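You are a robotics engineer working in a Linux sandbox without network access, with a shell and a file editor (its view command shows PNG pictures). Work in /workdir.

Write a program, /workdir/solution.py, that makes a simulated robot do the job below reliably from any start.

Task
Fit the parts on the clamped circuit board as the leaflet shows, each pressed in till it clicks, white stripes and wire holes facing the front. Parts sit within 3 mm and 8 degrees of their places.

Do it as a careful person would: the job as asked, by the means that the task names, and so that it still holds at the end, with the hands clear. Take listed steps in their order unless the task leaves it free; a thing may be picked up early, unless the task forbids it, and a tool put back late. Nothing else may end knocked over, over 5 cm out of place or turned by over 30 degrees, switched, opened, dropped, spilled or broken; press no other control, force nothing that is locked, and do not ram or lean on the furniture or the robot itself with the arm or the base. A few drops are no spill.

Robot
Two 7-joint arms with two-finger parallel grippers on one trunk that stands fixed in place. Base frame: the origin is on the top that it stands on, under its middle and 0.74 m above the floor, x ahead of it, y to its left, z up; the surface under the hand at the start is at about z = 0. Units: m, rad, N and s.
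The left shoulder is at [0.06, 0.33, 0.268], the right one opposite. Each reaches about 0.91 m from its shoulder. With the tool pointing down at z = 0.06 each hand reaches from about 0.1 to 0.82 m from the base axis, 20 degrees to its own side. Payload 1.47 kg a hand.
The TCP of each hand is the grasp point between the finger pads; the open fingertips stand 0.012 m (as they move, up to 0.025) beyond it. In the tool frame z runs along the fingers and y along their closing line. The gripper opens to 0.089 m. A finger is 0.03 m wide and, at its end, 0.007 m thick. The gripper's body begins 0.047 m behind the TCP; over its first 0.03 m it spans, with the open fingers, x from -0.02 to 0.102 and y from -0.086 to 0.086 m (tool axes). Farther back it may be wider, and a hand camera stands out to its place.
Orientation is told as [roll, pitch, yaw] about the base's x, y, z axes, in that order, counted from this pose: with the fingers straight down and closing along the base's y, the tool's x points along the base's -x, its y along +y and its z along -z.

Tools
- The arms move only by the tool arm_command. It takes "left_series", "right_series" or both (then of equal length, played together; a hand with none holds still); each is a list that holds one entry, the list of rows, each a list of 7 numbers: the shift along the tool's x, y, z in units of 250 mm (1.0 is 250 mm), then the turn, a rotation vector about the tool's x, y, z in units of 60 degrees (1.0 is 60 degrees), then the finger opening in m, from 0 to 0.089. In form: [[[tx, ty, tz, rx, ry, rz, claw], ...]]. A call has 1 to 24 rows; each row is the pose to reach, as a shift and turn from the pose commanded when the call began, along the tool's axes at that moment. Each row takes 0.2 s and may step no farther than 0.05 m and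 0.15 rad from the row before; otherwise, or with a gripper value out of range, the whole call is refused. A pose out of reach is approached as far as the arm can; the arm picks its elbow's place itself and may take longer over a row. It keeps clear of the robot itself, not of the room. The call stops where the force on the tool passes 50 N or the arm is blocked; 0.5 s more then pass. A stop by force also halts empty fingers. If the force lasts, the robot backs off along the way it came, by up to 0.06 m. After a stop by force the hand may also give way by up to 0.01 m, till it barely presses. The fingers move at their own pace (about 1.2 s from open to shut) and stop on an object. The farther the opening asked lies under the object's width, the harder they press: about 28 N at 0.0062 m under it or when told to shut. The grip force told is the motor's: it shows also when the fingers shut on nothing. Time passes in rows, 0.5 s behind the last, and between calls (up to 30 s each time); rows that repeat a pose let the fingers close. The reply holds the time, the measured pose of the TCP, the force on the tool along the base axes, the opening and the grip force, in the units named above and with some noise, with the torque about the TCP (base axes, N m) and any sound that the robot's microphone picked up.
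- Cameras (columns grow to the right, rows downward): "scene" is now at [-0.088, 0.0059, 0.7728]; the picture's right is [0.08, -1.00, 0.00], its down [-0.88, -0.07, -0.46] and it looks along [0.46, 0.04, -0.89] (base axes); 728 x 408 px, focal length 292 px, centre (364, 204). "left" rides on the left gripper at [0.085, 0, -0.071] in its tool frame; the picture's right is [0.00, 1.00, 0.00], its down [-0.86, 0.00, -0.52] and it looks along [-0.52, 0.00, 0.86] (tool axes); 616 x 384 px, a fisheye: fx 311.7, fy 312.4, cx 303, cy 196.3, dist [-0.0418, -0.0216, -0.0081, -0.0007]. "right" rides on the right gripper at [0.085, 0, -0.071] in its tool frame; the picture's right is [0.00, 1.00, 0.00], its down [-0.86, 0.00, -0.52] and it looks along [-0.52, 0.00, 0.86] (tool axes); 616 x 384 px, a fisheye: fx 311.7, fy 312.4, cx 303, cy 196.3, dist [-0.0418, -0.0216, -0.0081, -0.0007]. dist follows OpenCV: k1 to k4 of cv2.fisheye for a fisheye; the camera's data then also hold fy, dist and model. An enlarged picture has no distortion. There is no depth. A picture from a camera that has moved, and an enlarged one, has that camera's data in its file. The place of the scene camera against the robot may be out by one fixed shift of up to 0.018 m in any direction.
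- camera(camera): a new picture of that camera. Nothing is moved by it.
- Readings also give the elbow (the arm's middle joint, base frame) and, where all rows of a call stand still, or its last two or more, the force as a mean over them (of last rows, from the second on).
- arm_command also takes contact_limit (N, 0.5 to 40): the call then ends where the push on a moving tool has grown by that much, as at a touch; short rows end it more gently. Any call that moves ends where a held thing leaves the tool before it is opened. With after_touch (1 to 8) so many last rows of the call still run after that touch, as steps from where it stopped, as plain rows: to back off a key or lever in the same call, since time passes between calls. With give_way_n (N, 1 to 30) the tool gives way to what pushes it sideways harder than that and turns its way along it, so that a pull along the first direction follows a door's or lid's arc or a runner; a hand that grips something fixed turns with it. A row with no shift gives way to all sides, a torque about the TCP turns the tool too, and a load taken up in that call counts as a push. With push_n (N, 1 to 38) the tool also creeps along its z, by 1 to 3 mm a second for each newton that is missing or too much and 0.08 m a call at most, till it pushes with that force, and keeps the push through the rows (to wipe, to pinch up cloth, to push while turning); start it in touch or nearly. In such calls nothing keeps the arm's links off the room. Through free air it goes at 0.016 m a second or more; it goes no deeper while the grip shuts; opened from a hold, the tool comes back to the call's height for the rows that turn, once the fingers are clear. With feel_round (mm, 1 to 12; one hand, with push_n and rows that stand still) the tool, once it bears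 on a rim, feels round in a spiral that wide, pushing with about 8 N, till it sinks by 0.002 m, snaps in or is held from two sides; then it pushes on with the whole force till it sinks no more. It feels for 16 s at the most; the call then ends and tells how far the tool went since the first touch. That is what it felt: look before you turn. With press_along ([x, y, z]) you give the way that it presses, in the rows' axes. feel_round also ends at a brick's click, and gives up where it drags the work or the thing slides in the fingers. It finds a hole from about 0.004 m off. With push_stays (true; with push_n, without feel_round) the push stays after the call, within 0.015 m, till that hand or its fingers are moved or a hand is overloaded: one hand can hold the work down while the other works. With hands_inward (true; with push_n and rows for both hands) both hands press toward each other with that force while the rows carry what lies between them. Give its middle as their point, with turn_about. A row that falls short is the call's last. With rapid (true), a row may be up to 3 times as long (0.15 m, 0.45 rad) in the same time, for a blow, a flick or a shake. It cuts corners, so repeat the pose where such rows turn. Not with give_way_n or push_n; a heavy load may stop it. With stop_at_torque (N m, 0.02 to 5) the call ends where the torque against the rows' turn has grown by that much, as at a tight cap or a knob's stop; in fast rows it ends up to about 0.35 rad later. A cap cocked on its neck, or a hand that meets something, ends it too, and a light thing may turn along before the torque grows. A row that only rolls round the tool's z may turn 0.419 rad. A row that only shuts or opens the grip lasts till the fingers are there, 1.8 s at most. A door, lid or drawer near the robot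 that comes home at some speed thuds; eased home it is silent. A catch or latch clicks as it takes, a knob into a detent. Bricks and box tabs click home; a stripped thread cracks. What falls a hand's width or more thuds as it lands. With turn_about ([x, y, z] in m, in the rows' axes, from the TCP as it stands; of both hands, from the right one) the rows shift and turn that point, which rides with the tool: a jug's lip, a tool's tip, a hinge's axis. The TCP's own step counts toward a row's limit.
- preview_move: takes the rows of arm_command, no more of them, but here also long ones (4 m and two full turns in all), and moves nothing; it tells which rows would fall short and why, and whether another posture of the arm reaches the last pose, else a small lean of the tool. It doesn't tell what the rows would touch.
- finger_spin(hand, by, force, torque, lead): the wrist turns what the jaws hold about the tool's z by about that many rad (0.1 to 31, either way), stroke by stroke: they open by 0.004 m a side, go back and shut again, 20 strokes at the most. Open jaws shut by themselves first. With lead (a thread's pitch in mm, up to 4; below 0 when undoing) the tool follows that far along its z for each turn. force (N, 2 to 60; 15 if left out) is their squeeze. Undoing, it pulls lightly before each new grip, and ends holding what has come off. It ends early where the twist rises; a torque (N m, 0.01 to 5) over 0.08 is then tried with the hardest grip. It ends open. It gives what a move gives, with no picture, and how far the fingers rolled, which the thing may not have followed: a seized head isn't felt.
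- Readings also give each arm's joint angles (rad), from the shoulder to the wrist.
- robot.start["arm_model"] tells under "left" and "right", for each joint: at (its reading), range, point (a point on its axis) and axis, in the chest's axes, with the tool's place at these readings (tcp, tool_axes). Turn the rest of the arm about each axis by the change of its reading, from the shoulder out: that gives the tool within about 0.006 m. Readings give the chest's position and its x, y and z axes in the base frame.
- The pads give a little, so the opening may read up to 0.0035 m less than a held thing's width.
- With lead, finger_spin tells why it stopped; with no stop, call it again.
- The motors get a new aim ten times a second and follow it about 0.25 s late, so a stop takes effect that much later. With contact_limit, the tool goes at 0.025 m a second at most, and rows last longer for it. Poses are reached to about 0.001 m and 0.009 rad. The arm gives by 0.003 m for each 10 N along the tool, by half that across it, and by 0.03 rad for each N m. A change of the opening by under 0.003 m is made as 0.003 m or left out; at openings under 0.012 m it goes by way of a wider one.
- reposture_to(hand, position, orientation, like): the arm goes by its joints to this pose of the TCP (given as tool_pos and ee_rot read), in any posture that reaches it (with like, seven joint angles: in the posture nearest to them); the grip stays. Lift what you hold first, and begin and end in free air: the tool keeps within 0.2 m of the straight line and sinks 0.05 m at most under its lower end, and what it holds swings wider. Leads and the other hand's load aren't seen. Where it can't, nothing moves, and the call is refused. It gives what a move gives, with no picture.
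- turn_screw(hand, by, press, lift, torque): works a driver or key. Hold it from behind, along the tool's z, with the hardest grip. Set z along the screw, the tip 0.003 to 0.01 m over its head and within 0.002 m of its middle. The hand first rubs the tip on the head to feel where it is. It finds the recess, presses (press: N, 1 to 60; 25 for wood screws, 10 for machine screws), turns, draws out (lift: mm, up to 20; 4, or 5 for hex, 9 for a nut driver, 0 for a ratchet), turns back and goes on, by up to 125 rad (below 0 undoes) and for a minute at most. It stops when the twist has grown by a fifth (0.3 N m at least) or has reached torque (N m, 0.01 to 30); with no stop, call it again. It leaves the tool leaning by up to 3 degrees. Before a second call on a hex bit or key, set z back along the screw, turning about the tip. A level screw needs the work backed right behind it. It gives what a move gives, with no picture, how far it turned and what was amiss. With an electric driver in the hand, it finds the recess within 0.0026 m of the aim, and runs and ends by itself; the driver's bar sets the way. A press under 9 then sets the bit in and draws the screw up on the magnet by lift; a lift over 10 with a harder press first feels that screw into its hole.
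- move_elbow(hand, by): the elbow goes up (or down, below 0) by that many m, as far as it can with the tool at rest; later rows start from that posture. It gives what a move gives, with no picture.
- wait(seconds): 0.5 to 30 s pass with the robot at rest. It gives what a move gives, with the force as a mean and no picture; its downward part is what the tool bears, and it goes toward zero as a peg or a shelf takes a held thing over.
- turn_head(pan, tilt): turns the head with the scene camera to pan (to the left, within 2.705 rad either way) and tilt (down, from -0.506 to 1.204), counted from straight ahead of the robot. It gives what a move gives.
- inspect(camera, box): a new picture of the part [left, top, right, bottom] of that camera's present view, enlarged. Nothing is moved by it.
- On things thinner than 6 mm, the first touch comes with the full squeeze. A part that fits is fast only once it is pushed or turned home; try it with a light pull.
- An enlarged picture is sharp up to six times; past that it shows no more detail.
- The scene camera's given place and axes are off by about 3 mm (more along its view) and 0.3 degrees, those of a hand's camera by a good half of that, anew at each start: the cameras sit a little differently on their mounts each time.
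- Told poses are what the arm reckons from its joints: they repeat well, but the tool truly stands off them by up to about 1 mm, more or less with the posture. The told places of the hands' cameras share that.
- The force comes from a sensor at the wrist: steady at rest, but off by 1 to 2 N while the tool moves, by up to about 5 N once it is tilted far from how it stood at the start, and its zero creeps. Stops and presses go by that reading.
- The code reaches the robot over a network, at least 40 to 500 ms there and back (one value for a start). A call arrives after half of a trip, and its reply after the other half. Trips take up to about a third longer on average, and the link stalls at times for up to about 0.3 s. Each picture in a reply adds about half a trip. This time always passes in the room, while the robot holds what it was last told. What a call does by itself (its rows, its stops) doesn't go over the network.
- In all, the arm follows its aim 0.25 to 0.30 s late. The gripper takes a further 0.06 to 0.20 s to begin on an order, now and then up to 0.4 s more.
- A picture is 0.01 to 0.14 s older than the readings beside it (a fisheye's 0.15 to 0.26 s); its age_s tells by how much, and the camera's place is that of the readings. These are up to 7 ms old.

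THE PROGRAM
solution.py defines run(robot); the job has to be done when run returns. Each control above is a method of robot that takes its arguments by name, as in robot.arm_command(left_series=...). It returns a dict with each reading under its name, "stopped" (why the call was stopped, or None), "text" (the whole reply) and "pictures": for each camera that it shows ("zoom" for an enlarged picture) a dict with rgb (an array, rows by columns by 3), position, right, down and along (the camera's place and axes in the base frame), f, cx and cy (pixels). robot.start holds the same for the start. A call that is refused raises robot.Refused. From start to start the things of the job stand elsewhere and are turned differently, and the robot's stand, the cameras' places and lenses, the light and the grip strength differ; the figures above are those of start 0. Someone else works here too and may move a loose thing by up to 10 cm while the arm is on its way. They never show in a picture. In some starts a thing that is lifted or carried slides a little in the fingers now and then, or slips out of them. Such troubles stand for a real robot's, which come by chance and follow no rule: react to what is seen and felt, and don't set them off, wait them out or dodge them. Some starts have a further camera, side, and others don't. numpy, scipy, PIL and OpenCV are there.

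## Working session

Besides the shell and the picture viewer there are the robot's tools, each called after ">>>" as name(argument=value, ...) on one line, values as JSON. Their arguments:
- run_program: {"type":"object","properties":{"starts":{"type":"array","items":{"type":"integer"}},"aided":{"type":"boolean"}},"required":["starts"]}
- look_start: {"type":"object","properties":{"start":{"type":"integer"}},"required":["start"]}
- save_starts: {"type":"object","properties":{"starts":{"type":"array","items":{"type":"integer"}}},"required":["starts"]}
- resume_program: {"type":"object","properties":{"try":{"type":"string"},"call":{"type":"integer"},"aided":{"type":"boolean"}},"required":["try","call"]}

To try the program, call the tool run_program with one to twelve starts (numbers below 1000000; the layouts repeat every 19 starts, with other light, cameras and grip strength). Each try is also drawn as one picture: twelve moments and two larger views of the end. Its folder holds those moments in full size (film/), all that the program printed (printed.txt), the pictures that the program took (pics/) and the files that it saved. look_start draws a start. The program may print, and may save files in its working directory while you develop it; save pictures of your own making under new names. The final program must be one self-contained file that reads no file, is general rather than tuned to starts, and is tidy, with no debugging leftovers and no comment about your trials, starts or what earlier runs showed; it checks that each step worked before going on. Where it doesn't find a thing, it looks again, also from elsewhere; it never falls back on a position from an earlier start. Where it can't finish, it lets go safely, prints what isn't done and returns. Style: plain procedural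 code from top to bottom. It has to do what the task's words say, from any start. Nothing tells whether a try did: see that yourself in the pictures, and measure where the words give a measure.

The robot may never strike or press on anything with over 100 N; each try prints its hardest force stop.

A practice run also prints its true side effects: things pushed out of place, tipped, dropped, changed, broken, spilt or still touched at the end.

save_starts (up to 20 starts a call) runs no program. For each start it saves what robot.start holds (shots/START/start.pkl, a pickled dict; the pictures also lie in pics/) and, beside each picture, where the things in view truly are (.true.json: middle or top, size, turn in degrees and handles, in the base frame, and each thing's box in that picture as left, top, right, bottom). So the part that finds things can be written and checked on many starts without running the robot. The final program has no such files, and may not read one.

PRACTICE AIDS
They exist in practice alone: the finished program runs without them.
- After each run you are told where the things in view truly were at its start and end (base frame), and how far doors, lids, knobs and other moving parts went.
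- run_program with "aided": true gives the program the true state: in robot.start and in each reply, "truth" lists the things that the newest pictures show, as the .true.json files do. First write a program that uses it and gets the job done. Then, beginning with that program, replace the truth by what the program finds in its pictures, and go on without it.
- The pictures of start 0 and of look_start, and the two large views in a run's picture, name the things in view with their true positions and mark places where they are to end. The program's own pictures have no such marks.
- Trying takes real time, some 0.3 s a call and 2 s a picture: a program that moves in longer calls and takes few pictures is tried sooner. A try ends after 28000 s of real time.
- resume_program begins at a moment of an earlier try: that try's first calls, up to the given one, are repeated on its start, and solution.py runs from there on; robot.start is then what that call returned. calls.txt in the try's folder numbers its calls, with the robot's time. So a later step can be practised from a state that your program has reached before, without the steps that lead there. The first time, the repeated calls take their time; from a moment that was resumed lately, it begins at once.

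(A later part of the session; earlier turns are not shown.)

```bash
cd /workdir && cat src/f_calib.py src/f_survey.py src/g_find.py
```

```text
# ---------------------------------------------------------------- finding a hand camera's true place

def finger_model(width):
    """Shape of the fingers' ends in the tool frame."""
    tip, solids = finger_reach(width) / MM, []
    for side, (half, end, inner, outer, corner) in itertools.product((1, -1), ((14.6, -1, 0, 2, 2.4), (15.9, -0.3, 2, 6.85, 3))):
        solids.append(("black", np.array([
            (flank * (half - corner + corner * np.sin(angle)), side * (width / 2 / MM + y), z + way * corner * (np.cos(angle) - 1))
            for flank in (1, -1) for y in (inner, outer) for angle in np.radians([0, 30, 60, 90])
            for z, way in ((tip + end, 1), (tip - 38, -1))])))
    model = build_model(solids)
    x, y, z = model["edges"][:, :3].T / MM
    model["edges"] = model["edges"][(z > tip - 25) & ~((x > 0) & (np.abs(y) > width / 2 / MM + 5) & (z < tip - 8))]
    return model


def find_mount(views):
    """The place of a hand's camera in the tool frame, judged by the fingers in its pictures."""
    model = finger_model(views[0]["width"])
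    views = [dict(view, at=place(invert(view["tool"]), view["at"]), axes=view["tool"][1].T @ view["axes"]) for view in views]
    hold = np.diag([0, 0, 0, 1e3, 1e3, 1e3])

    def strength(pose):
        edges = visible_edges(model, views[0]["at"] - pose[0])
        return sum(find_edges(view, pose, edges, 0.4 * MM)[3] @ edges[2] for view in views)

    starts = np.array(list(itertools.product((-4, 0, 4), repeat=3))) * MM
    pose = max((refine(model, (start, np.eye(3)), views, (2.5, 1.2, 0.6), hold) for start in starts), key=strength)
    return views[0]["at"] - pose[0]


# ---------------------------------------------------------------- surveying the table

TABLE = box((np.zeros(3), np.eye(3)), (-2000, -2000, -100), (2000, 2000, 0))
FIXTURE = [((-149, -70, 0), (149, 70, 9)), ((-115, -59, 0), (115, 59, 24)), ((-130, -49, 0), (130, 49, 24)),
           ((-130, -26, 0), (-111, 26, 28)), ((111, -26, 0), (130, 26, 28))]
BLOCK = (-100, -75, 0), (100, 75, 12)
CARTON = (-75, -110, 0), (75, 110, 120)
BIN = (-85, -60, 0), (85, 60, 75)
LEAFLET_LEAN = turn([0, 0.47, 0])
MAP_PITCH = 2.0
MAP_POSE = np.array([0.37, 0.0, 0.012]), np.eye(3)
MAP_HALF = np.array([380, 760])
LOOKOUTS = [(0.2, 0.55, 0.0), (0.45, 0.42, 0.0), (0.3, 0.1, np.pi)]


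def standing(x, y, yaw=0.0):
    return np.array([x, y, 0.0]), turn(UP * yaw)


def fit_outline(maps, corners, guesses):
    """The pose on the table at which a convex shape covers the most weight in (view, weights) pairs."""
    def gain(spot):
        total = 0.0
        for view, weights in maps:
            mask = np.zeros(weights.shape, np.uint8)
            pixels = np.clip(project(view, place(standing(*spot), corners)), -1e4, 1e4)
            cv2.fillConvexPoly(mask, cv2.convexHull(np.round(16 * pixels).astype(np.int32)), 1, shift=4)
            total += weights[mask > 0].sum()
        return total

    best, spot = max((gain(guess), guess) for guess in guesses)
    for step in (0.016, 0.008, 0.004, 0.002, 0.001):
        moves = step * np.vstack([np.diag([1, 1, 6]), -np.diag([1, 1, 6])])
        while (trial := max((gain(spot + move), tuple(spot + move)) for move in moves))[0] > best:
            best, spot = trial
    return standing(*spot), best


def grid_of(xs, ys, step=0.04):
    return list(itertools.product(np.arange(*xs, step), np.arange(*ys, step), [0.0]))


def find_furniture(view):
    """The board's rough pose, and boxes for the leaflet, the carton and the bin, from the scene camera."""
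    seen = colours(view)
    (middle, _), _ = fit_outline([(view, seen["green"] - 0.3)], corners_of((-58, -115, 24), (58, 115, 24)),
                                 grid_of((0.15, 0.55), (-0.4, 0.4)))
    behind = middle[0] + 0.1, middle[0] + 0.45
    nearness = np.linspace(0, 1, len(seen["mat"]))[:, None]
    white = seen["plain"] * ramp(seen["light"], 0.1, 0.4)
    leaflet, _ = fit_outline([(view, (white - 1.5 * seen["mat"]) * nearness)],
                             corners_of((0, -210, 0), (0, 210, 297)) @ LEAFLET_LEAN.T, grid_of(behind, (-0.4, 0.4)))
    boxes = [box((leaflet[0], leaflet[1] @ LEAFLET_LEAN), (-12, -216, -15), (130, 216, 302))]
    for colour, (low, high) in (("brown", CARTON), ("red", BIN)):
        pose, gain = fit_outline([(view, seen[colour] - 0.15 - 0.5 * seen["mat"])], corners_of(low, high),
                                 grid_of(behind, (-0.8, 0.8)))
        if gain > 100:
            boxes.append(box(pose, np.subtract(low, 6), np.add(high, 6)))
    return (middle + UP * BOARD_TOP, turn(-UP * np.pi / 2)), boxes


def fixture_boxes(board):
    return [box(shifted(board, -UP * board[0][2]), low, high) for low, high in FIXTURE]


def fitted_boxes(cell):
    return [part["box"] for part in cell["fitted"]]


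def floor_under(cell, point):
    """Height of the table, the fixture or the block under a point."""
    column = point * (1, 1, 0) + np.outer(np.arange(25) * MM, UP)
    return column[box_distance(column, [TABLE] + cell["low"]) < 0.5 * MM, 2].max()


def find_blocks(views, board):
    """Boxes for the two pink kitting blocks, one on each side of the board."""
    maps = [(view, view["colours"]["pink"] - view["colours"]["mat"]) for view in views]
    boxes = []
    for side in (1, -1):
        x, y = board[0][0], board[0][1] + 0.3 * side
        near = [(view, weights) for view, weights in maps if in_picture(view, project(view, [x, y, 0]), -100)]
        pose, gain = fit_outline(near, corners_of(*BLOCK), grid_of((x - 0.1, x + 0.11), (y - 0.1, y + 0.11), 0.05))
        if gain > 1000:
            boxes.append(box(pose, *BLOCK))
    return boxes


def robot_balls(cell):
    """Rows of (x, y, z, radius) that cover the whole robot as it stands."""
    arms = [body_balls(cell, hand, joints_of(cell, hand)) for hand in HANDS]
    return np.vstack([np.column_stack([middles[0], radii]) for middles, radii in arms] + [trunk_balls(cell)])


def map_points():
    x, y = np.meshgrid(*(np.arange(-half, half + 1, MAP_PITCH) for half in MAP_HALF))
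    return place(MAP_POSE, np.stack([x, y, 0 * x], -1) * MM)


def table_map(cell, view):
    """Layers over the map of the table: how well this view shows each place, and what it shows there."""
    points = map_points()
    pixels = project(view, points)
    ahead, below = (points - view["at"]) @ view["axes"][:, 2], (points - view["at"]) @ view["axes"][:, 1]
    clear = in_picture(view, pixels) & (ahead > 0) & (below < 0.5 * ahead)
    rays = unit(points[clear] - view["at"])
    free = ~meets_boxes(view["at"], points[clear], cell["tall"] + grown(fitted_boxes(cell), 0.004))
    for *middle, radius in view["robot"]:
        toward = middle - view["at"]
        if toward @ toward > (radius + 0.02) ** 2:
            free &= rays @ toward < np.sqrt(toward @ toward - (radius + 0.003) ** 2)
    fixture = np.zeros_like(clear)
    fixture[clear] = meets_boxes(view["at"], points[clear], grown(fixture_boxes(cell["board"]), 0.003))
    weight = np.zeros(clear.shape, np.float32)
    weight[clear] = free * rays[:, 2] ** 16
    seen = {name: sample(layer.astype(np.float32), pixels) for name, layer in view["colours"].items()}
    vivid = np.maximum(seen["orange"] + seen["yellow"], seen["blue"])
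    odd = np.where(fixture, vivid, np.maximum(1 - seen["mat"] - seen["rosy"], vivid))
    layers = [1 + 0 * odd, odd, seen["mat"], seen["orange"], seen["yellow"], seen["blue"], seen["light"]]
    return np.array(layers) * weight


def fixture_changes(cell, view):
    """Over the map of the table: where the scene camera shows something on the fixture that was not there at first."""
    points = map_points() + 0.018 * UP
    first, pixels = cell["bare fixture"], project(view, points)
    near = box_distance(points * (1, 1, 0), fixture_boxes(cell["board"])[:1]) < 0.015
    near[near] = ~meets_boxes(view["at"], points[near], grown(fitted_boxes(cell), 0.005))
    change = sample(shades(view, 1.5), pixels) - sample(shades(first, 1.5), project(first, points))
    return near * ramp(np.linalg.norm(change - np.median(change[near], 0), axis=2), 0.15, 0.35)


def find_spots(cell, views, changes):
    """The places where something lies on the table, each with a box round it and its looks."""
    weight, *layers = sum(table_map(cell, view) for view in views)
    odd, mat, *looks = np.array(layers) / (weight + 1e-4)
    table = np.zeros(odd.shape, np.uint8)
    patches = cv2.morphologyEx((mat > 0.6).astype(np.uint8), cv2.MORPH_OPEN, np.ones((15, 15), np.uint8))
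    cv2.fillConvexPoly(table, cv2.convexHull(cv2.findNonZero(patches)), 1)
    for hand in HANDS:
        table[np.linalg.norm((map_points() - cell["arm"][hand]["points"][0])[..., :2], axis=2) < 0.078] = 0
    odd = np.maximum(odd * cv2.erode(table, np.ones((7, 7), np.uint8)), changes)
    solid = cv2.morphologyEx((odd > 0.55).astype(np.uint8), cv2.MORPH_OPEN, np.ones((3, 3), np.uint8))
    heat = cv2.GaussianBlur(odd * solid, (0, 0), 3.5)
    rows, columns = np.nonzero(solid)
    cells = np.column_stack([columns, rows]) * MAP_PITCH - MAP_HALF
    heat, spots = heat[rows, columns], []
    while len(heat) and heat.max() > 0.15:
        away = np.linalg.norm(cells - cells[heat.argmax()], axis=1)
        own = (away < 24) & (heat > 0)
        middle, sides, angle = cv2.minAreaRect(cells[own].astype(np.float32))
        pose = standing(*(MAP_POSE[0][:2] + np.array(middle) * MM), np.radians(angle))
        half, floor = np.array(sides) / 2 + 1, floor_under(cell, pose[0])
        spots.append({"point": pose[0] + UP * (floor + 0.012), "kind": None, "strength": heat.max(), "tried": set(),
                      "box": box(pose, (*-half, 0), (*half, floor / MM + min(36, min(sides) + 10))),
                      "looks": [np.sqrt(own.sum()) * MAP_PITCH] + [layer[rows[own], columns[own]].mean() for layer in looks]})
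        heat[away < 27] = 0
    debug("map", odd, weight, spots)
    return spots


def look_round(cell):
    """Pictures of the whole table from both hands; each round takes them from other places."""
    turns = cell["rounds"]
    cell["rounds"] += 1
    aside = 0.05 * min(turns, 1) * np.array([np.cos(2.4 * turns), np.sin(2.4 * turns), 0])
    views = []
    for hand in HANDS:
        set_fingers(cell, hand, OPEN)
        for x, y, heading in LOOKOUTS:
            point = np.array([x, y * SIDE[hand], 0]) + aside
            if any(go_to(cell, hand, [aim_pose(point, heading + change, 0.35, 0.42)]) for change in (0, 0.6, -0.6, 1.2, -1.2)):
                views.append(dict(look(cell, hand, point, 0.4), robot=robot_balls(cell)))
    return views


def view_scene(cell):
    """With both arms parked: the scene camera's picture, and an enlarged one of the fixture. Renews the furniture."""
    for hand in HANDS:
        park(cell, hand)
    rest(cell)
    picture = cell["robot"].camera(camera="scene")["pictures"]["scene"]
    whole = as_view(picture, picture["position"] + cell["scene error"], None)
    board, cell["tall"] = find_furniture(whole)
    return board, as_view(enlarged(cell, "scene", project(whole, board[0]), 0.21 * whole["f"]), whole["at"], None)


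def survey(cell, views, changes):
    """Renew the places of the blocks and of the loose things; a thing that has stayed in its place stays known."""
    for view in views:
        view["colours"] = colours(view)
    cell["low"] = fixture_boxes(cell["board"]) + find_blocks(views, cell["board"])
    earlier, cell["loose"] = cell["loose"], []
    for spot in find_spots(cell, views, changes):
        same = [thing for thing in earlier if np.linalg.norm((thing["point"] - spot["point"])[:2]) < 0.014]
        if not same:
            cell["loose"].append(dict(spot, fresh=bool(earlier)))
        elif same[0]["kind"] is None:
            cell["loose"].append(dict(spot, tried=same[0]["tried"]))
        elif not any(thing is same[0] for thing in cell["loose"]):
            cell["loose"].append(same[0])


def survey_again(cell):
    fixture = view_scene(cell)[1]
    survey(cell, look_round(cell), fixture_changes(cell, fixture))
    cell["stale"] = False


def measure_board(cell):
    """The board's pose from its solder rings, or None."""
    for heading, hand in itertools.product((np.pi, 2.2, -2.2), HANDS[::-1]):
        if go_to(cell, hand, [aim_pose(cell["board"][0], heading, 0.2, 0.24)]):
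            view, board = look(cell, hand, cell["board"][0], 0.13), cell["board"]
            for reach, yaws in ((40, np.radians(np.arange(-6, 6.1, 0.5))), (3, (0,))):
                board, count = fit_board(view, board, *find_rings(view, board, HOLES, reach, yaws), (0, 0, 0.3, 0))
            debug("board", board[0], count)
            if count >= 12:
                return board
    return None


def learn_cell(cell):
    """Find the furniture, the board and the loose things, and calibrate the cameras; False without a board."""
    note(cell, cell["robot"].turn_head(pan=0.0, tilt=1.1))
    cell["board"], fixture = view_scene(cell)
    views = look_round(cell)
    for hand in HANDS:
        own = [view for view in views if view["camera"] == hand]
        if own:
            cell["mat"][hand], cell["mount"][hand] = np.median([view["mat"] for view in own], 0), find_mount(own)
        for view in own:
            view.update(at=place(view["tool"], cell["mount"][hand]), mat=mat_tone(view["rgb"], cell["mat"][hand]))
    board = measure_board(cell)
    if board is None:
        return False
    error = (board[0] - cell["board"][0]) * (1, 1, 0)
    cell["tall"] = [(middle + error, axes, half) for middle, axes, half in cell["tall"]]
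    cell["board"], cell["scene error"], cell["bare fixture"] = board, error, dict(fixture, at=fixture["at"] + error)
    survey(cell, views, 0)
    debug("cell", {h: ((m - CAMERA_AT) / MM).round(1) for h, m in cell["mount"].items()}, error / MM, [(m - a[:, 0] * (h[0] - .012)) for m, a, h in cell["tall"][:1]])
    return True


# ---------------------------------------------------------------- picking out one part

# Seen from above: size (mm), shares of orange, yellow and blue, and brightness against the mat.
LOOKS = {"mains terminal": (22, 0.95, 0, 0, 0), "output terminal": (20, 0, 0, 0, 0.17),
         "dimming module": (25, 0, 0, 0, 0.45), "film capacitor": (27, 0, 0.8, 0, 0.1),
         "output capacitor": (22, 0, 0, 0.7, -0.2), "ring choke": (26, 0.4, 0.07, 0, -0.45),
         "transistor cooler": (36, 0, 0, 0, 0.1), "transformer": (38, 0, 0.5, 0, -0.2),
         "bulk capacitor": (30, 0, 0, 0, -0.45)}
LEAST_EVIDENCE = 22
SURE_EVIDENCE = 42


def unlikeness(spot, kind):
    return np.linalg.norm(np.subtract(spot["looks"], LOOKS[kind]) / (7, 0.2, 0.2, 0.2, 0.25))


def as_thing(kind, pose):
    model = MODELS[kind]
    return {"kind": kind, "pose": pose, "point": place(pose, model["middle"]), "tried": set(),
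            "box": box(pose, model["low"] / MM, model["high"] / MM)}


def forget(cell, thing):
    cell["loose"] = [other for other in cell["loose"] if other is not thing]


def two_views(cell, point, radius):
    """Two pictures of a place from above, taken by the hand that gets there best; none if no hand does."""
    plans, roomy = [], dict(cell, tall=grown(cell["tall"], 0.012))
    for lean, distance in ((0.35, 0.19), (0.1, 0.22), (0.7, 0.2), (-0.2, 0.25), (1.0, 0.22)):
        for hand, heading in itertools.product(HANDS, np.arange(6) * np.pi / 3):
            pose = aim_pose(point, heading, lean, distance)
            poses = [shifted(pose, side * 0.045 * pose[1][:, 1]) for side in (1, -1)]
            around = point + 0.02 * np.vstack([np.eye(3)[:2], -np.eye(3)[:2]])
            if not any(meets_boxes(place(pose, CAMERA_AT), around, grown(cell["tall"], -0.012)).any() for pose in poses):
                found = find_posture(dict(roomy, width={**cell["width"], hand: OPEN}), hand, poses)
                if found:
                    plans.append((found[0] - 1.5 * SIDE[hand] * point[1] - 0.2 * is_parked(cell, OTHER[hand]), hand, poses))
        for _, hand, poses in sorted(plans, key=lambda plan: plan[0])[:3]:
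            set_fingers(cell, hand, OPEN)
            if go_to(cell, hand, poses):
                first = look(cell, hand, point, radius)
                slide(cell, hand, poses[1])
                return [first, look(cell, hand, point, radius)]
    return []


def plausible_kinds(cell, wanted, views, point):
    """The kinds yet to be fitted that what shows near a point could be mistaken for, if it may be the wanted one."""
    seen = [colours(crop(view, point, 1.0, 28)) for view in views]
    areas = np.array([sum(layers[name].sum() for layers in seen) / len(seen) for name in ("orange", "yellow", "blue")])
    if min((1 - layers["mat"]).sum() for layers in seen) < 80:
        return []
    marks = {kind: np.array(LOOKS[kind][1:4]) > 0.3 for kind in cell["to fit"]}
    kinds = [kind for kind, mark in marks.items() if (areas[mark] > 25).all()
             and (not marks[wanted].any() or (mark == marks[wanted]).all())]
    return kinds if wanted in kinds else []


def examine(cell, wanted, points, enough):
    """The part that shows best near some points, as (evidence, pose, kind); it stops at one that shows well enough."""
    middle = np.mean(points, 0)
    views = two_views(cell, middle, 0.035 + np.abs(points - middle).max())
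    best = -np.inf, None, None
    for point in points if views else []:
        kinds = plausible_kinds(cell, wanted, views, point)
        if kinds:
            best = max(best, locate(kinds, views, point, [TABLE] + cell["low"] + fitted_boxes(cell)), key=lambda fit: fit[0])
        if best[0] > enough:
            break
    debug("examine", wanted, middle, best, views)
    return best


def enter(cell, kind, pose):
    """Put a recognised part on the list of loose things, in place of the spots that it explains."""
    thing = as_thing(kind, pose)
    footprint = [(thing["box"][0], thing["box"][1], thing["box"][2] + 0.006)]
    cell["loose"] = [other for other in cell["loose"]
                     if box_distance(other["point"] + np.outer([0, 0.012, 0.024], UP), footprint).min() > 0] + [thing]
    return thing


def search_spots(cell, kind, limit):
    """Look closely at the loose things that are not too unlike a kind, till one proves to be of it."""
    def rank(spot):
        if kind in spot["tried"] or spot["kind"] not in (None, kind):
            return np.inf
        if spot["kind"]:
            return 0.3
        doubt = unlikeness(spot, kind) + max(0, 3 - 6 * spot["strength"])
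        doubt += 3 * (box_distance(spot["point"], cell["tall"]) < 0.02 or spot["point"][0] < 0.04)
        return doubt * (0.3 if spot.get("fresh") else 1) * (0.3 if floor_under(cell, spot["point"]) > 0.02 else 1)

    around = 0.018 * np.array([(0, 0, 0), (1, 0, 0), (-1, 0, 0), (0, 1, 0), (0, -1, 0)])
    for _ in range(7):
        if cell["stale"]:
            survey_again(cell)
        spot = min(cell["loose"], key=rank, default=None)
        if spot is None or rank(spot) > limit:
            break
        expected = spot["kind"] or (not spot.get("fresh") and rank(spot) < 2)
        spot["tried"].add(kind)
        score, pose, found = examine(cell, kind, spot["point"] + around, SURE_EVIDENCE)
        if score > LEAST_EVIDENCE:
            thing = enter(cell, found, pose)
            if found == kind:
                return thing
        elif expected:
            cell["stale"] = True
    return None


def search_fixture(cell, kind, sections):
    """Look over sections of the fixture, against which a colourless part doesn't stand out from afar."""
    for xs, height in sections:
        points = np.array(list(itertools.product(xs, np.arange(-56, 57, 28), [height]))) * MM
        score, pose, found = examine(cell, kind, place(shifted(cell["board"], -UP * BOARD_TOP), points), 1.5 * SURE_EVIDENCE)
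        if score > SURE_EVIDENCE:
            thing = enter(cell, found, pose)
            if found == kind:
                return thing
    return None


def find_part(cell, kind):
    """A loose part of a kind with its pose; where none shows, the table and the fixture are searched again."""
    ends = [((-137,), 18), ((137,), 18)]
    board = [((x - 28, x, x + 28), 36) for x in (-84, 0, 84)]
    for limit, sections in ((3.5, ends), (5.0, board), (8.0, ends)):
        thing = search_spots(cell, kind, limit) or search_fixture(cell, kind, sections)
        if thing:
            return thing
        cell["stale"] = True
        if sections is board:
            cell["loose"] = []
    return None
```

```bash
cd /workdir && sed -n 1,100p src/b_models.py && cat dev/guard.py dev/ed.py lg
```

```text
# ---------------------------------------------------------------- shapes of the parts
# A part's frame (mm): the origin is the middle of its underside, z is up and its front faces -y.

def block(paint, low, high, bevel=0.0):
    """A convex solid (paint, corner points): a box with bevelled edges."""
    middle, half = (np.array(high) + low) / 2, (np.array(high) - low) / 2
    return paint, np.array([middle + sign * (half - bevel + bevel * axis)
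                            for sign in itertools.product((-1, 1), repeat=3) for axis in np.eye(3)])


def barrel(paint, profile, x=0.0, y=0.0, angles=np.arange(0, 360, 11.25)):
    """A convex solid of revolution about z, from its (radius, height) profile."""
    angles = np.radians(angles)
    return paint, np.array([(x + r * np.sin(a), y - r * np.cos(a), z) for r, z in profile for a in angles])


def lettering(top, inked, blank):
    """Strips (from x, to x) of a part's top that are printed on, and strips that are not."""
    return [block(paint, (a, -2, top - 1), (b, 2, top + 0.15))
            for paint, strips in (("ink", inked), ("blank", blank)) for a, b in strips]


def terminal(paint, length, screws):
    solids = [block(paint, (-length / 2, -7, 0), (length / 2, 7, 17), 0.8)]
    for x in screws:
        solids += [barrel("any", ((2.8, 16), (2.8, 17.3)), x, angles=np.arange(0, 360, 30)),
                   block("hole", (x - 2.6, -7.3, 3), (x + 2.6, -6, 10))]
    return solids


def can(paint, radius, height):
    return [barrel(paint, ((radius - 0.8, 0), (radius, 0.8), (radius, height - 0.8), (radius - 0.8, height))),
            barrel("any", ((radius - 2, height - 1), (radius - 2, height + 0.3))),
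            barrel("white", ((radius + 0.1, 1), (radius + 0.1, height - 0.7), (radius - 0.7, height + 0.1),
                             (radius - 2.2, height + 0.1)), angles=np.linspace(-33, 33, 7))]


def choke():
    ring = [barrel("coil", ((12, -6.3), (12.5, -5.8), (12.5, 5.8), (12, 6.3))),
            barrel("any", ((5.6, -6.5), (5.6, 6.5)), angles=np.arange(0, 360, 30))]
    return ([block("black", (-14, -10, 0), (14, 10, 4), 0.7)]
            + [(paint, points[:, [0, 2, 1]] + (0, 0, 15.8)) for paint, points in ring])


def cooler():
    return ([block("metal", (-17, -3, 0), (17, 0, 30), 0.4), block("black", (-8.5, -8, 2), (8.5, -2, 20))]
            + [block("metal", (x - 0.7, -1, 0), (x + 0.7, 8, 30)) for x in np.linspace(-16.4, 16.4, 7)])


def transformer():
    return [block("black", (-19, -16, 0), (19, 16, 2.6), 0.8), block("black", (-19, -7, 2), (19, 7, 28), 1),
            block("yellow", (-13, -15, 6), (13, 15, 24), 1.5), block("white", (-15, -5, 27), (15, 5, 28.2)),
            *lettering(28.2, [(3.5, 6)], [(-6, -3.5)])]


def dimmer():
    return [block("white", (-11, -7.5, 0), (11, 7.5, 18), 0.55), *lettering(18, [(-1.3, 0.1), (6.7, 8)], [(-6, -4)])]


def film():
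    return [block("yellow", (-13, -6, 0), (13, 6, 20), 0.6), *lettering(20, [(0.4, 1.6)], [(-2.7, -0.9)])]


SHAPES = {
    "mains terminal": (terminal("orange", 26, (-8, 0, 8)), ((-8, 0), (8, 0))),
    "output terminal": (terminal("grey", 18, (-4, 4)), ((-4, 0), (4, 0))),
    "dimming module": (dimmer(), ((-7, -3), (7, -3), (0, 3.5))),
    "film capacitor": (film(), ((-9, 0), (9, 0))),
    "output capacitor": (can("blue", 8, 25), ((-3.75, 0), (3.75, 0))),
    "ring choke": (choke(), ((-9, -5), (9, -5), (-9, 5), (9, 5))),
    "transistor cooler": (cooler(), ((-12, 3), (12, 3), (0, -4))),
    "transformer": (transformer(), ((-12, -11), (12, -11), (-6, 11), (6, 11))),
    "bulk capacitor": (can("black", 11, 35), ((-5, 0), (5, 0))),
}
# How far up from its underside (mm) the fingers reach that hold a part by its foot.
FOOT = {"mains terminal": 6.5, "output terminal": 6.5, "dimming module": 7, "film capacitor": 8, "output capacitor": 10,
        "ring choke": 7, "transistor cooler": 12, "transformer": 11, "bulk capacitor": 15}
PLACES = [("mains terminal", -92, -34), ("output terminal", 96, -34), ("dimming module", -46, -30),
          ("film capacitor", -92, 28), ("output capacitor", 96, 40), ("output capacitor", 96, 4),
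          ("ring choke", -46, 28), ("transistor cooler", 47, -34), ("transformer", 47, 26),
          ("bulk capacitor", -2, 30), ("bulk capacitor", -2, -28)]
HOLES = np.array([(x + dx, y + dy, 0) for kind, x, y in PLACES for dx, dy in SHAPES[kind][1]]) * MM
BOARD_TOP = 0.024
PIN_LENGTH = 6.0
PAINTS = ["orange", "yellow", "blue", "coil", "black", "grey", "white", "metal", "pin", "hole", "ink", "blank", "any"]
EDGE_WEIGHTS = {"pin": 1.8, "metal": 0.4, "coil": 0.5, "hole": 1.5, "ink": 0.0, "blank": 0.0}


def sample_solid(paint, points):
    """Samples along the edges and over the faces of a convex solid, and its bounding planes."""
    hull = ConvexHull(points * MM)
    normals, edges, faces = hull.equations[:, :3], [], []
    random = np.random.default_rng(0)
    for face, (corners, neighbours) in enumerate(zip(hull.points[hull.simplices], hull.neighbors)):
        for k, other in enumerate(neighbours):
            if other > face and normals[face] @ normals[other] < 0.9999:
                a, b = np.delete(corners, k, 0)
                length = np.linalg.norm(b - a) / MM


class _Abort(BaseException):
    pass
class _Proxy:
    def __init__(self, robot, limit):
        self.r, self.start, self.Refused, self.n, self.t0, self.limit = robot, robot.start, robot.Refused, 0, time.time(), limit
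    def __getattr__(self, name):
        def call(**k):
            if time.time() - self.t0 > self.limit: raise _Abort('wall time')
            self.n += 1; _CALL[0] = self.n
            try: r = getattr(self.r, name)(**k)
            except self.Refused as e:
                with open('trace.txt', 'a') as f: print(self.n, name, 'REFUSED', e, file=f)
                raise
            hands = [h for h in HANDS if k.get('hand') == h or h + '_series' in k] or HANDS
            s = f"{self.n} w{time.time() - self.t0:.0f} t{r.get('time_s')} {name} "
            for a, b in k.items():
                if a.endswith('_series'): s += f"{a[0]}{len(b[0])}x{(np.array(b[0][-1]) * ([250] * 3 + [60] * 3 + [1000])).round(1).tolist()} "
                elif a not in ('position', 'orientation', 'like', 'box', 'hand'): s += f'{a}={b} '
            for h in hands:
                if h + '_tool_pos' in r:
                    s += f"| {h[0]} p{(np.array(r[h + '_tool_pos']) * 1000).round(1).tolist()} F{r[h + '_contact_force']} w{r[h + '_width'] * 1000:.1f} g{r[h + '_grasp_force']} "
            if r.get('stopped'): s += 'STOP ' + r['stopped'][:110]
            if r.get('heard'): s += f" HEARD {r['heard']}"
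            with open('trace.txt', 'a') as f: print(s, file=f)
            return r
        return call
_CALL = [0]
_run = run
def run(robot):
    try:
        if RESUME and robot.start['time_s'] > 1:
            import pickle
            cell = pickle.load(open(RESUME, 'rb')); cell['robot'] = _Proxy(robot, WALL_LIMIT); note(cell, robot.start); fit_parts(cell)
        else: _run(_Proxy(robot, WALL_LIMIT))
    except _Abort as e: print('ABORTED', e)
def sub(path, old, new, count=1):
    path='/workdir/'+path; s=open(path).read(); assert old in s, (path, old[:60]); open(path,'w').write(s.replace(old,new,count))
def between(path, a, b, new):
    path='/workdir/'+path; s=open(path).read(); i=s.index(a); j=s.index(b,i) if b else len(s); open(path,'w').write(s[:i]+new+s[j:])
V,X,A,M,C,S,F,G,I='src/c_vision.py src/c_xboard.py src/d_arms.py src/e_move.py src/f_calib.py src/f_survey.py src/g_find.py src/h_grasp.py src/i_fit.py'.split()
B='src/b_models.py'
#!/bin/bash
# usage: lg run [grep -v pattern]
grep -v "${2:-settle\|fits}\|^    \[" /workdir/runs/$1/log.txt | sed 's/np.float64//g; s/array//g; s/stopped in row \([0-9]*\) ([a-z]* hand): the force on the tool changed by as much as was asked; the commanded pose now lies on the row.s line, as far along as the tool got/LIM\1/; s/\([0-9]\.[0-9][0-9][0-9]\)[0-9]*/\1/g; s/  */ /g'| cut -c1-220
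```

```bash
cd /workdir && ls runs | tail -8; cat runs/029*/printed.txt | cut -c1-260 | head -40; cat runs/029*/trace.txt | cut -c1-200 | head -30
```

```text
022_start26
023_start26
024_start26
025_start26
026_start26
027_start26
028_start26
029_start26
True [0.359 0.221 0.04 ]
held [-0.1  0.4  0.2] [-0.1, 0.1, 0.0] [0.0, -0.01, 0.0] 0.0356 [-3.2, -6.7, 19.8]  
[{'name': 'bulk capacitor', 'centre': [0.225, 0.302, 0.011], 'size': [0.022, 0.022, 0.041], 'yaw': 45.0, 'tilt': 90, 'foot_top_z': [0.0, 0.022]}]
      [[[0.461, 0.231, 0.027], -45.0, 0, [0.007, 0.048]], [[0.37, 0.23, 0.006], -90.0, 0, [0.0, 0.012]]]
grip [-0.2  1.  -0.1] [1.3, 3.3, -0.5] [-0.04, -0.43, 0.4] 0.0212 [-3.8, -7.6, 22.0]  
      [[[0.461, 0.231, 0.027], -46.0, 1, [0.007, 0.048]], [[0.37, 0.23, 0.006], -90.0, 0, [0.0, 0.012]]]
rocked 0 [-0.6  0.7  9.6] [1.3, 1.7, -1.0] [-0.07, 0.06, 0.14] 0.0216 [-3.5, -5.5, 22.7]  
      [[[0.461, 0.232, 0.028], -48.0, 0, [0.007, 0.048]], [[0.37, 0.232, 0.006], -90.0, 0, [0.0, 0.012]]]
rocked 1 [ 0.3  1.8 10.2] [2.2, 1.5, -2.5] [-0.24, 0.07, 0.28] 0.0216 [-1.9, -2.1, 22.1]  
      [[[0.461, 0.232, 0.028], -48.0, 0, [0.008, 0.049]], [[0.37, 0.233, 0.006], -91.0, 0, [0.0, 0.012]]]
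rocked 2 [2.5 1.9 9.7] [2.9, 2.2, -1.1] [-0.26, -0.12, 0.3] 0.0216 [-1.5, -2.0, 21.2]  
      [[[0.462, 0.23, 0.029], -47.0, 0, [0.009, 0.05]], [[0.371, 0.232, 0.006], -91.0, 0, [0.0, 0.012]]]
rocked 3 [-0.3 -0.4 10. ] [-0.2, 0.2, -0.4] [-0.02, -0.03, 0.01] 0.0216 [-0.9, -3.9, 21.8]  
      [[[0.46, 0.229, 0.04], -49.0, 5, [0.019, 0.062]], [[0.372, 0.23, 0.006], -92.0, 0, [0.0, 0.012]]]
1 w2 t72.2 arm_command r1x[0.0, 0.0, 0.0, 0.0, 0.0, 0.0, 0.0] | r p[100.7, -661.0, 218.4] F[-0.1, -0.2, 0.3] w0.0 g22.6 
2 w6 t75.9 reposture_to | r p[431.2, -479.6, 134.2] F[-0.4, -0.6, 0.7] w0.0 g22.4 
3 w8 t78.2 reposture_to | r p[321.9, 112.8, 97.7] F[-0.4, 0.5, -0.1] w0.0 g22.6 
4 w9 t79.9 reposture_to | r p[357.8, 220.9, 81.4] F[-0.1, -0.2, 0.4] w0.0 g22.9 
5 w10 t81.0 arm_command r1x[24.4, -0.5, 28.6, -0.1, 0.0, 0.3, 0.0] | r p[358.0, 219.7, 42.3] F[-0.3, -0.1, 0.4] w0.0 g23.0 
6 w11 t82.2 arm_command r3x[0.0, 0.0, 0.0, 0.0, 0.0, 0.0, 0.0] push_n=22 press_along=[0.644217687237691, -0.009177885974449906, 0.7647871193078244] push_stays=True | r p[358.9, 220.9, 40.3] F[-3.2, -6
7 w12 tNone camera camera=left 
8 w13 t83.4 arm_command l1x[0.3, -0.3, 8.2, 0.0, 0.0, 0.0, 35.6] | l p[460.0, 230.9, 41.1] F[-0.2, -0.1, 0.0] w35.6 g0.1 
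9 w15 t84.9 arm_command l1x[0.0, 0.0, 0.0, 0.0, 0.0, 0.0, 0.0] | l p[460.1, 231.6, 41.3] F[1.3, 3.3, -0.5] w21.2 g28.5 
10 w16 tNone camera camera=left 
11 w24 t91.3 arm_command l24x[0.0, 0.0, -9.8, 0.0, 0.0, 0.0, 0.0] | l p[459.7, 231.3, 51.0] F[1.3, 1.7, -1.0] w21.6 g28.4 
12 w26 tNone camera camera=left 
13 w27 t92.9 arm_command l1x[0.0, 0.0, 0.0, 0.0, 0.0, 0.0, 30.0] | l p[460.0, 230.3, 51.0] F[0.2, -0.1, -0.1] w30.2 g0.0 
14 w28 t93.9 arm_command l1x[-0.4, -0.0, 9.6, 0.2, -0.1, -0.1, 30.0] | l p[459.5, 231.1, 41.5] F[0.0, 0.0, 0.2] w30.2 g0.0 
15 w30 t95.2 arm_command l1x[0.0, 0.0, 0.0, 0.0, 0.0, 0.0, 0.0] | l p[460.3, 232.6, 42.0] F[0.4, 4.8, 0.7] w21.6 g27.5 
16 w37 t100.8 arm_command l24x[0.0, 0.0, -9.8, 0.0, 0.0, 0.0, 0.0] | l p[460.6, 232.4, 51.6] F[2.2, 1.5, -2.5] w21.6 g28.1 
17 w39 tNone camera camera=left 
18 w40 t102.4 arm_command l1x[0.0, 0.0, 0.0, 0.0, 0.0, 0.0, 30.0] | l p[460.1, 231.1, 51.7] F[0.0, 0.0, 0.0] w29.9 g0.1 
19 w41 t103.3 arm_command l1x[0.3, -0.4, 10.3, -0.1, -0.1, 0.1, 30.0] | l p[460.6, 230.2, 41.2] F[0.0, -0.4, 0.2] w29.9 g0.0 
20 w43 t104.8 arm_command l1x[0.0, 0.0, 0.0, 0.0, 0.0, 0.0, 0.0] | l p[460.1, 231.3, 41.2] F[-0.8, 6.4, 0.5] w21.6 g27.4 
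21 w50 t110.5 arm_command l24x[0.0, 0.0, -9.8, 0.0, 0.0, 0.0, 0.0] | l p[462.8, 232.5, 51.1] F[2.9, 2.2, -1.1] w21.6 g28.2 
22 w51 tNone camera camera=left 
23 w53 t112.0 arm_command l1x[0.0, 0.0, 0.0, 0.0, 0.0, 0.0, 30.0] | l p[460.7, 230.6, 51.1] F[-0.1, -0.1, -0.1] w30.2 g0.1 
24 w54 t112.9 arm_command l1x[0.3, 0.4, 9.7, 0.1, 0.1, -0.1, 30.0] | l p[459.7, 230.5, 40.9] F[-0.1, 0.0, 0.0] w30.2 g0.2 
25 w55 t114.4 arm_command l1x[0.0, 0.0, 0.0, 0.0, 0.0, 0.0, 0.0] | l p[461.5, 231.8, 41.2] F[-0.5, 5.4, 4.8] w21.2 g28.0 
26 w63 t121.0 arm_command l24x[0.0, 0.0, -9.8, 0.0, 0.0, 0.0, 0.0] | l p[460.0, 230.2, 51.4] F[-0.2, 0.2, -0.4] w21.6 g27.5 
27 w65 tNone camera camera=left 
```

```bash
cd /workdir && cat dev/dbg.py && cat dev/fake.py && cat dev/truth.py
```

```text
import os, time
np.set_printoptions(precision=3, suppress=True, linewidth=250)
_N = [0]
def _ov(v, model, pose, text, start=None):
    im = np.clip((v['rgb'][..., ::-1] / 255.) ** 0.8 * 255, 0, 255).astype(np.uint8)
    for ps, col in ((start, (0, 0, 255)), (pose, (0, 255, 0))):
        if ps is None: continue
        p, d, w = visible_edges(model, place(invert(ps), v['at']))
        for q in project(v, place(ps, p))[::2]: cv2.circle(im, tuple((q * 16).astype(int).tolist()), 14, col, -1, cv2.LINE_AA, 4)
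    cv2.putText(im, text, (4, 30), 0, 0.9, (0, 255, 255), 2)
    return im
def _save(tag, ims, views, **k):
    _N[0] += 1
    cv2.imwrite(f'd{_N[0]:03d}_{tag}.jpg', np.hstack(ims))
    import pickle
    pickle.dump(dict(k, views=[{a: (cv2.imencode('.png', b)[1] if a == 'rgb' else b) for a, b in v.items() if isinstance(a, str) and a not in ('paints', 'colours')} for v in views]), open(f'd{_N[0]:03d}_{tag}.pkl', 'wb'))
    return f'd{_N[0]:03d}'
def debug(tag, *a):
    if tag == 'swing' and not a[-1]: return
    if tag == 'map':
        odd, wt, spots = a; _N[0] += 1
        im = (np.dstack([odd, odd, np.maximum(odd, (wt < 1e-3) * .4)]).clip(0, 1) * 255).astype(np.uint8)
        cv2.imwrite(f'd{_N[0]:03d}_map.jpg', np.ascontiguousarray(im.transpose(1, 0, 2)[::-1, ::-1]))
        a = [f'd{_N[0]:03d}'] + [f"\n    {s['point'][:2]} {s['strength']:.2f} {np.array(s['looks']).round(2)}" for s in spots]
    elif tag == '=====':
        import pickle
        index, cell = a
        pickle.dump({k: v for k, v in cell.items() if k != 'robot'}, open(f'cell{index}.pkl', 'wb'))
        a = [index, PLACES[index][0], 't', cell['reading']['time_s'], 'wall', round(time.time() - cell['robot'].t0)]
        if index >= STOP_AT: raise _Abort('stop at part')
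    elif tag == 'examine':
        wanted, middle, (score, pose, kind), views = a
        n = _save('examine', [_ov(v, MODELS[kind or wanted], pose, f'{kind} {score:.0f}') for v in views], views, wanted=wanted, point=middle, kind=kind, pose=pose) if views else 'NOVIEW'
        a = [n, wanted, middle, '->', kind, round(max(score, -99))] + ([place(pose, MODELS[kind]['middle']), 'tilt', round(np.degrees(np.arccos(pose[1][2, 2])))] if kind else [])
    elif tag in ('last look', 'in hand', 'standing'):
        model, start, pose, score, v = a; kind = [k for k in MODELS if MODELS[k] is model][0]
        n = _save(tag.replace(' ', ''), [_ov(v, model, pose, f'{tag} {np.round(score)}', start)], [v], kind=kind, start=start, pose=pose)
        R = v['tool'][1] if tag == 'in hand' else np.eye(3)
        a = [n, v['camera'], np.round(score), ((place(pose, model['middle']) - place(start, model['middle'])) @ R / MM).round(1), np.degrees(turn_between(start[1], pose[1]) @ R).round(1)]
    with open('log.txt', 'a') as f: print(_CALL[0], tag, *a, file=f)
# kinematic dry run of the planning layer over the 19 layouts
from lib import *
from truth import layout
import lib, collections
G=lib.__dict__
START=pickle.load(open('/workdir/shots/0/start.pkl','rb'))
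BOARDS=[(.38,0),(.38,.15),(.38,-.15),(.28,-.05),(.38,.15),(.28,.1),(.33,0),(.38,-.05),(.38,-.05),(.38,-.05),(.33,.05),(.38,-.15),(.38,.15),(.33,.05),(.38,-.15),(.38,.05),(.33,0),(.38,.1),(.38,-.05)]
class Fake:
    class Refused(Exception): pass
    def __init__(s,n):
        s.start=START; s.arm={h:read_arm(START,h) for h in HANDS}; s.q={h:PARK.copy() for h in HANDS}; s.w=dict.fromkeys(HANDS,OPEN); s.t=0; s.n=0; s.gw=0.02; s.short=[]
    def reply(s):
        s.n+=1; r={'time_s':s.t,'stopped':None,'heard':'snap'}
        for h in HANDS:
            p,R,_,_=forward(s.arm[h],s.q[h])
            r.update({h+'_tool_pos':p[0],h+'_ee_rot':Rotation.from_matrix(R[0]@TOOL_DOWN).as_euler('xyz'),h+'_joint angles':s.q[h].copy(),h+'_width':s.w[h],h+'_grasp_force':0,h+'_contact_force':[0,0,0]})
        return r
    def wait(s,seconds): s.t+=1; return s.reply()
    def reposture_to(s,hand,position,orientation,like):
        s.t+=1+np.abs(s.q[hand]-like).max(); s.q[hand]=np.array(like); return s.reply()
    def arm_command(s,**k):
        for h in HANDS:
            if h+'_series' in k:
                rows=k[h+'_series'][0]; p,R,_,_=forward(s.arm[h],s.q[h]); s.t+=.6+.2*len(rows)
                for row in rows:
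                    row=np.array(row); q,ok=inverse(s.arm[h],(p[0]+R[0]@row[:3]*.25,R[0]@turn(row[3:6]*np.pi/3)),s.q[h],easing=0); s.q[h]=q[0]
                if not ok[0]: s.short.append(h)
                if 'push_n' in k: s.q[h]=inverse(s.arm[h],(p[0]-.008*UP,R[0]),s.q[h],easing=0)[0][0]
                if row[6]>0: s.w[h]=row[6]
                elif np.abs(row[:6]).max()==0 and 'push_n' not in k: s.w[h]=s.gw
        return s.reply()
def lying(kind,xy,rng,yaw=None):
    m=MODELS[kind]
    rolls=[rng.uniform(0,6.28)] if m['round'] else [0,np.pi] if kind!='output terminal' else [0,np.pi,np.pi/2]
    R=turn(UP*(rng.uniform(0,6.28) if yaw is None else yaw))@turn([np.pi/2,0,0])@turn(UP*rng.choice(rolls))
    if kind=='transformer' and rng.random()<.5: R=turn(UP*rng.uniform(0,6.28))
    p=np.array([*xy,0])-R@m['middle']; p[2]=-(m['corners']@R[2]).min()
    return p,R
EV=collections.Counter(); LOG=[]
def dbg(tag,*a):
    if tag in('no path','no way','put down'): EV[tag]+=1; LOG.append((tag,a))
    if tag=='plan': EV['plan '+(a[1]['role'] if a[1] else 'NONE')]+=1; LOG.append((a[0],a[1] and (a[1]['role'],a[1]['hand'],a[1]['tips'])))
G['debug']=dbg
G['look']=lambda cell,hand,point,radius:{'tool':tool_pose(cell,hand)}
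G['look_in_hand']=lambda cell,hand,also=None:True
G['best_fit']=lambda model,poses,*a:(99,poses[0])
G['find_rings']=lambda *a:(0,0)
G['fit_board']=lambda view,board,*a:(board,9)
_grip=G['grip']
def grip_(cell,hand,kind,pose,width):
    cell['robot'].gw=width; return _grip(cell,hand,kind,pose,width)
G['grip']=grip_
def find_(cell,kind):
    th=[t for t in cell['loose'] if t['kind']==kind]
    if not th: print('NOPLACE',LOG); raise SystemExit
    th=th[0]
    R=th['pose'][1]
    if abs(R[2,2])<.95:
        ax=np.cross(UP,R[:,2]); R=turn(unit(ax)*np.arcsin(R[2,2]))@R
    p=th['point']-R@MODELS[kind]['middle']; p[2]=-(MODELS[kind]['corners']@R[2]).min()+floor_under(cell,th['point'])
    th.update(as_thing(kind,(p,R)))
    if not two_views(cell,th['point'],.05): EV['NOVIEW']+=1; LOG.append(('NOVIEW',th['point']))
    return th
G['find_part']=find_
def why(cell,kind):
    th=[t for t in cell['loose'] if t['kind']==kind][0]; pickle.dump(({k:v for k,v in cell.items() if k not in('robot',)},th),open(f'/tmp/fail_{EV["FAIL"]}_{sys.argv[2][6:8]}.pkl','wb'))
    return th['point'],[len(grasp_options(cell,th,r)) for r in ('foot','anyhow')]
def trial(n,seed):
    rng=np.random.default_rng(seed*100+n); L=layout(n); robot=Fake(n); cell=new_cell(robot); note(cell,robot.reply())
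    get=lambda s:[t for t in L if s in t['name']]
    bx,by=BOARDS[n]
    cell['board']=np.array([bx,by,.024]),turn(-UP*np.pi/2)
    lf=get('leaflet')[0]; R=turn(UP*np.radians(lf['yaw']+90)); foot=np.array([*lf['centre'][:2],0])-R[:,0]*.09
    cell['tall']=[box((foot,R@LEAFLET_LEAN),(-12,-216,-15),(130,216,302)),box(standing(bx+.33,by-.5,np.pi/2),np.subtract(CARTON[0],6),np.add(CARTON[1],6)),box(standing(bx+.325,by+.52,np.pi/2),np.subtract(BIN[0],6),np.add(BIN[1],6))]
    cell['tall'][1]=box(standing(bx+.33,by-.5),np.subtract(CARTON[0],6),np.add(CARTON[1],6))
    cell['low']=fixture_boxes(cell['board'])+[box(standing(*t['centre'][:2],np.radians(t['yaw']+90)),*BLOCK) for t in get('kitting')]
    for t in L:
        k=kind_of(t)
        if k in MODELS and not any(np.linalg.norm(o['point'][:2]-t['centre'][:2])<.02 for o in cell['loose']):
            for i in range(400):
                xy=np.array(t['centre'][:2])+rng.normal(0,i*5e-5,2); pose=shifted(lying(k,xy,rng),UP*floor_under(cell,np.array([*xy,0])))
                if box_distance(place(pose,np.vstack([MODELS[k]['corners'],MODELS[k]['edges'][::5,:3]])),cell['low']).min()>-1e-4: break
            cell['loose'].append(as_thing(k,pose))
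    LOG.clear(); t0=time.process_time()
    for i in range(11):
        del LOG[:]
        if not any(t['kind']==PLACES[i][0] for t in cell['loose']): print('  absent',PLACES[i][0]); cell['fitted'].append(as_thing(PLACES[i][0],seat_on(cell['board'],i))); continue
        if not fit_part(cell,i): print('  FAIL',n,seed,PLACES[i][0],LOG[:3],why(cell,PLACES[i][0])); EV['FAIL']+=1; cell['fitted'].append(as_thing(PLACES[i][0],seat_on(cell['board'],i))); cell['holds']=dict.fromkeys(HANDS); cell['loose'].remove if 0 else forget(cell,[t for t in cell['loose'] if t['kind']==PLACES[i][0]][0])
        elif len(LOG)>3 or any(l[0] in('NOVIEW','no path') for l in LOG) or len(LOG)>1 and LOG[0][1][0]!='anyhow': print('  ',n,seed,LOG[:6])
    if not all(park(cell,h) for h in HANDS): print('  NO PARK')
    print(n,(round(bx,2),round(by,2)),'calls',robot.n,'t',round(robot.t),'short',robot.short,'cpu',round(time.process_time()-t0),flush=True)
if __name__=='__main__':
    seed=int(sys.argv[1])
    for n in eval(sys.argv[2]): trial(n,seed)
    print(dict(EV))
import json,glob,numpy as np
def layout(n):
    T={}
    for f in sorted(glob.glob(f'/workdir/shots/{n}/pics/*.true.json')):
        d=json.load(open(f))
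        d=d if isinstance(d,list) else d.get('things',d)
        for t in d: T[(t['name'],tuple(np.round(t['centre'],2)))]=t
    return list(T.values())
```

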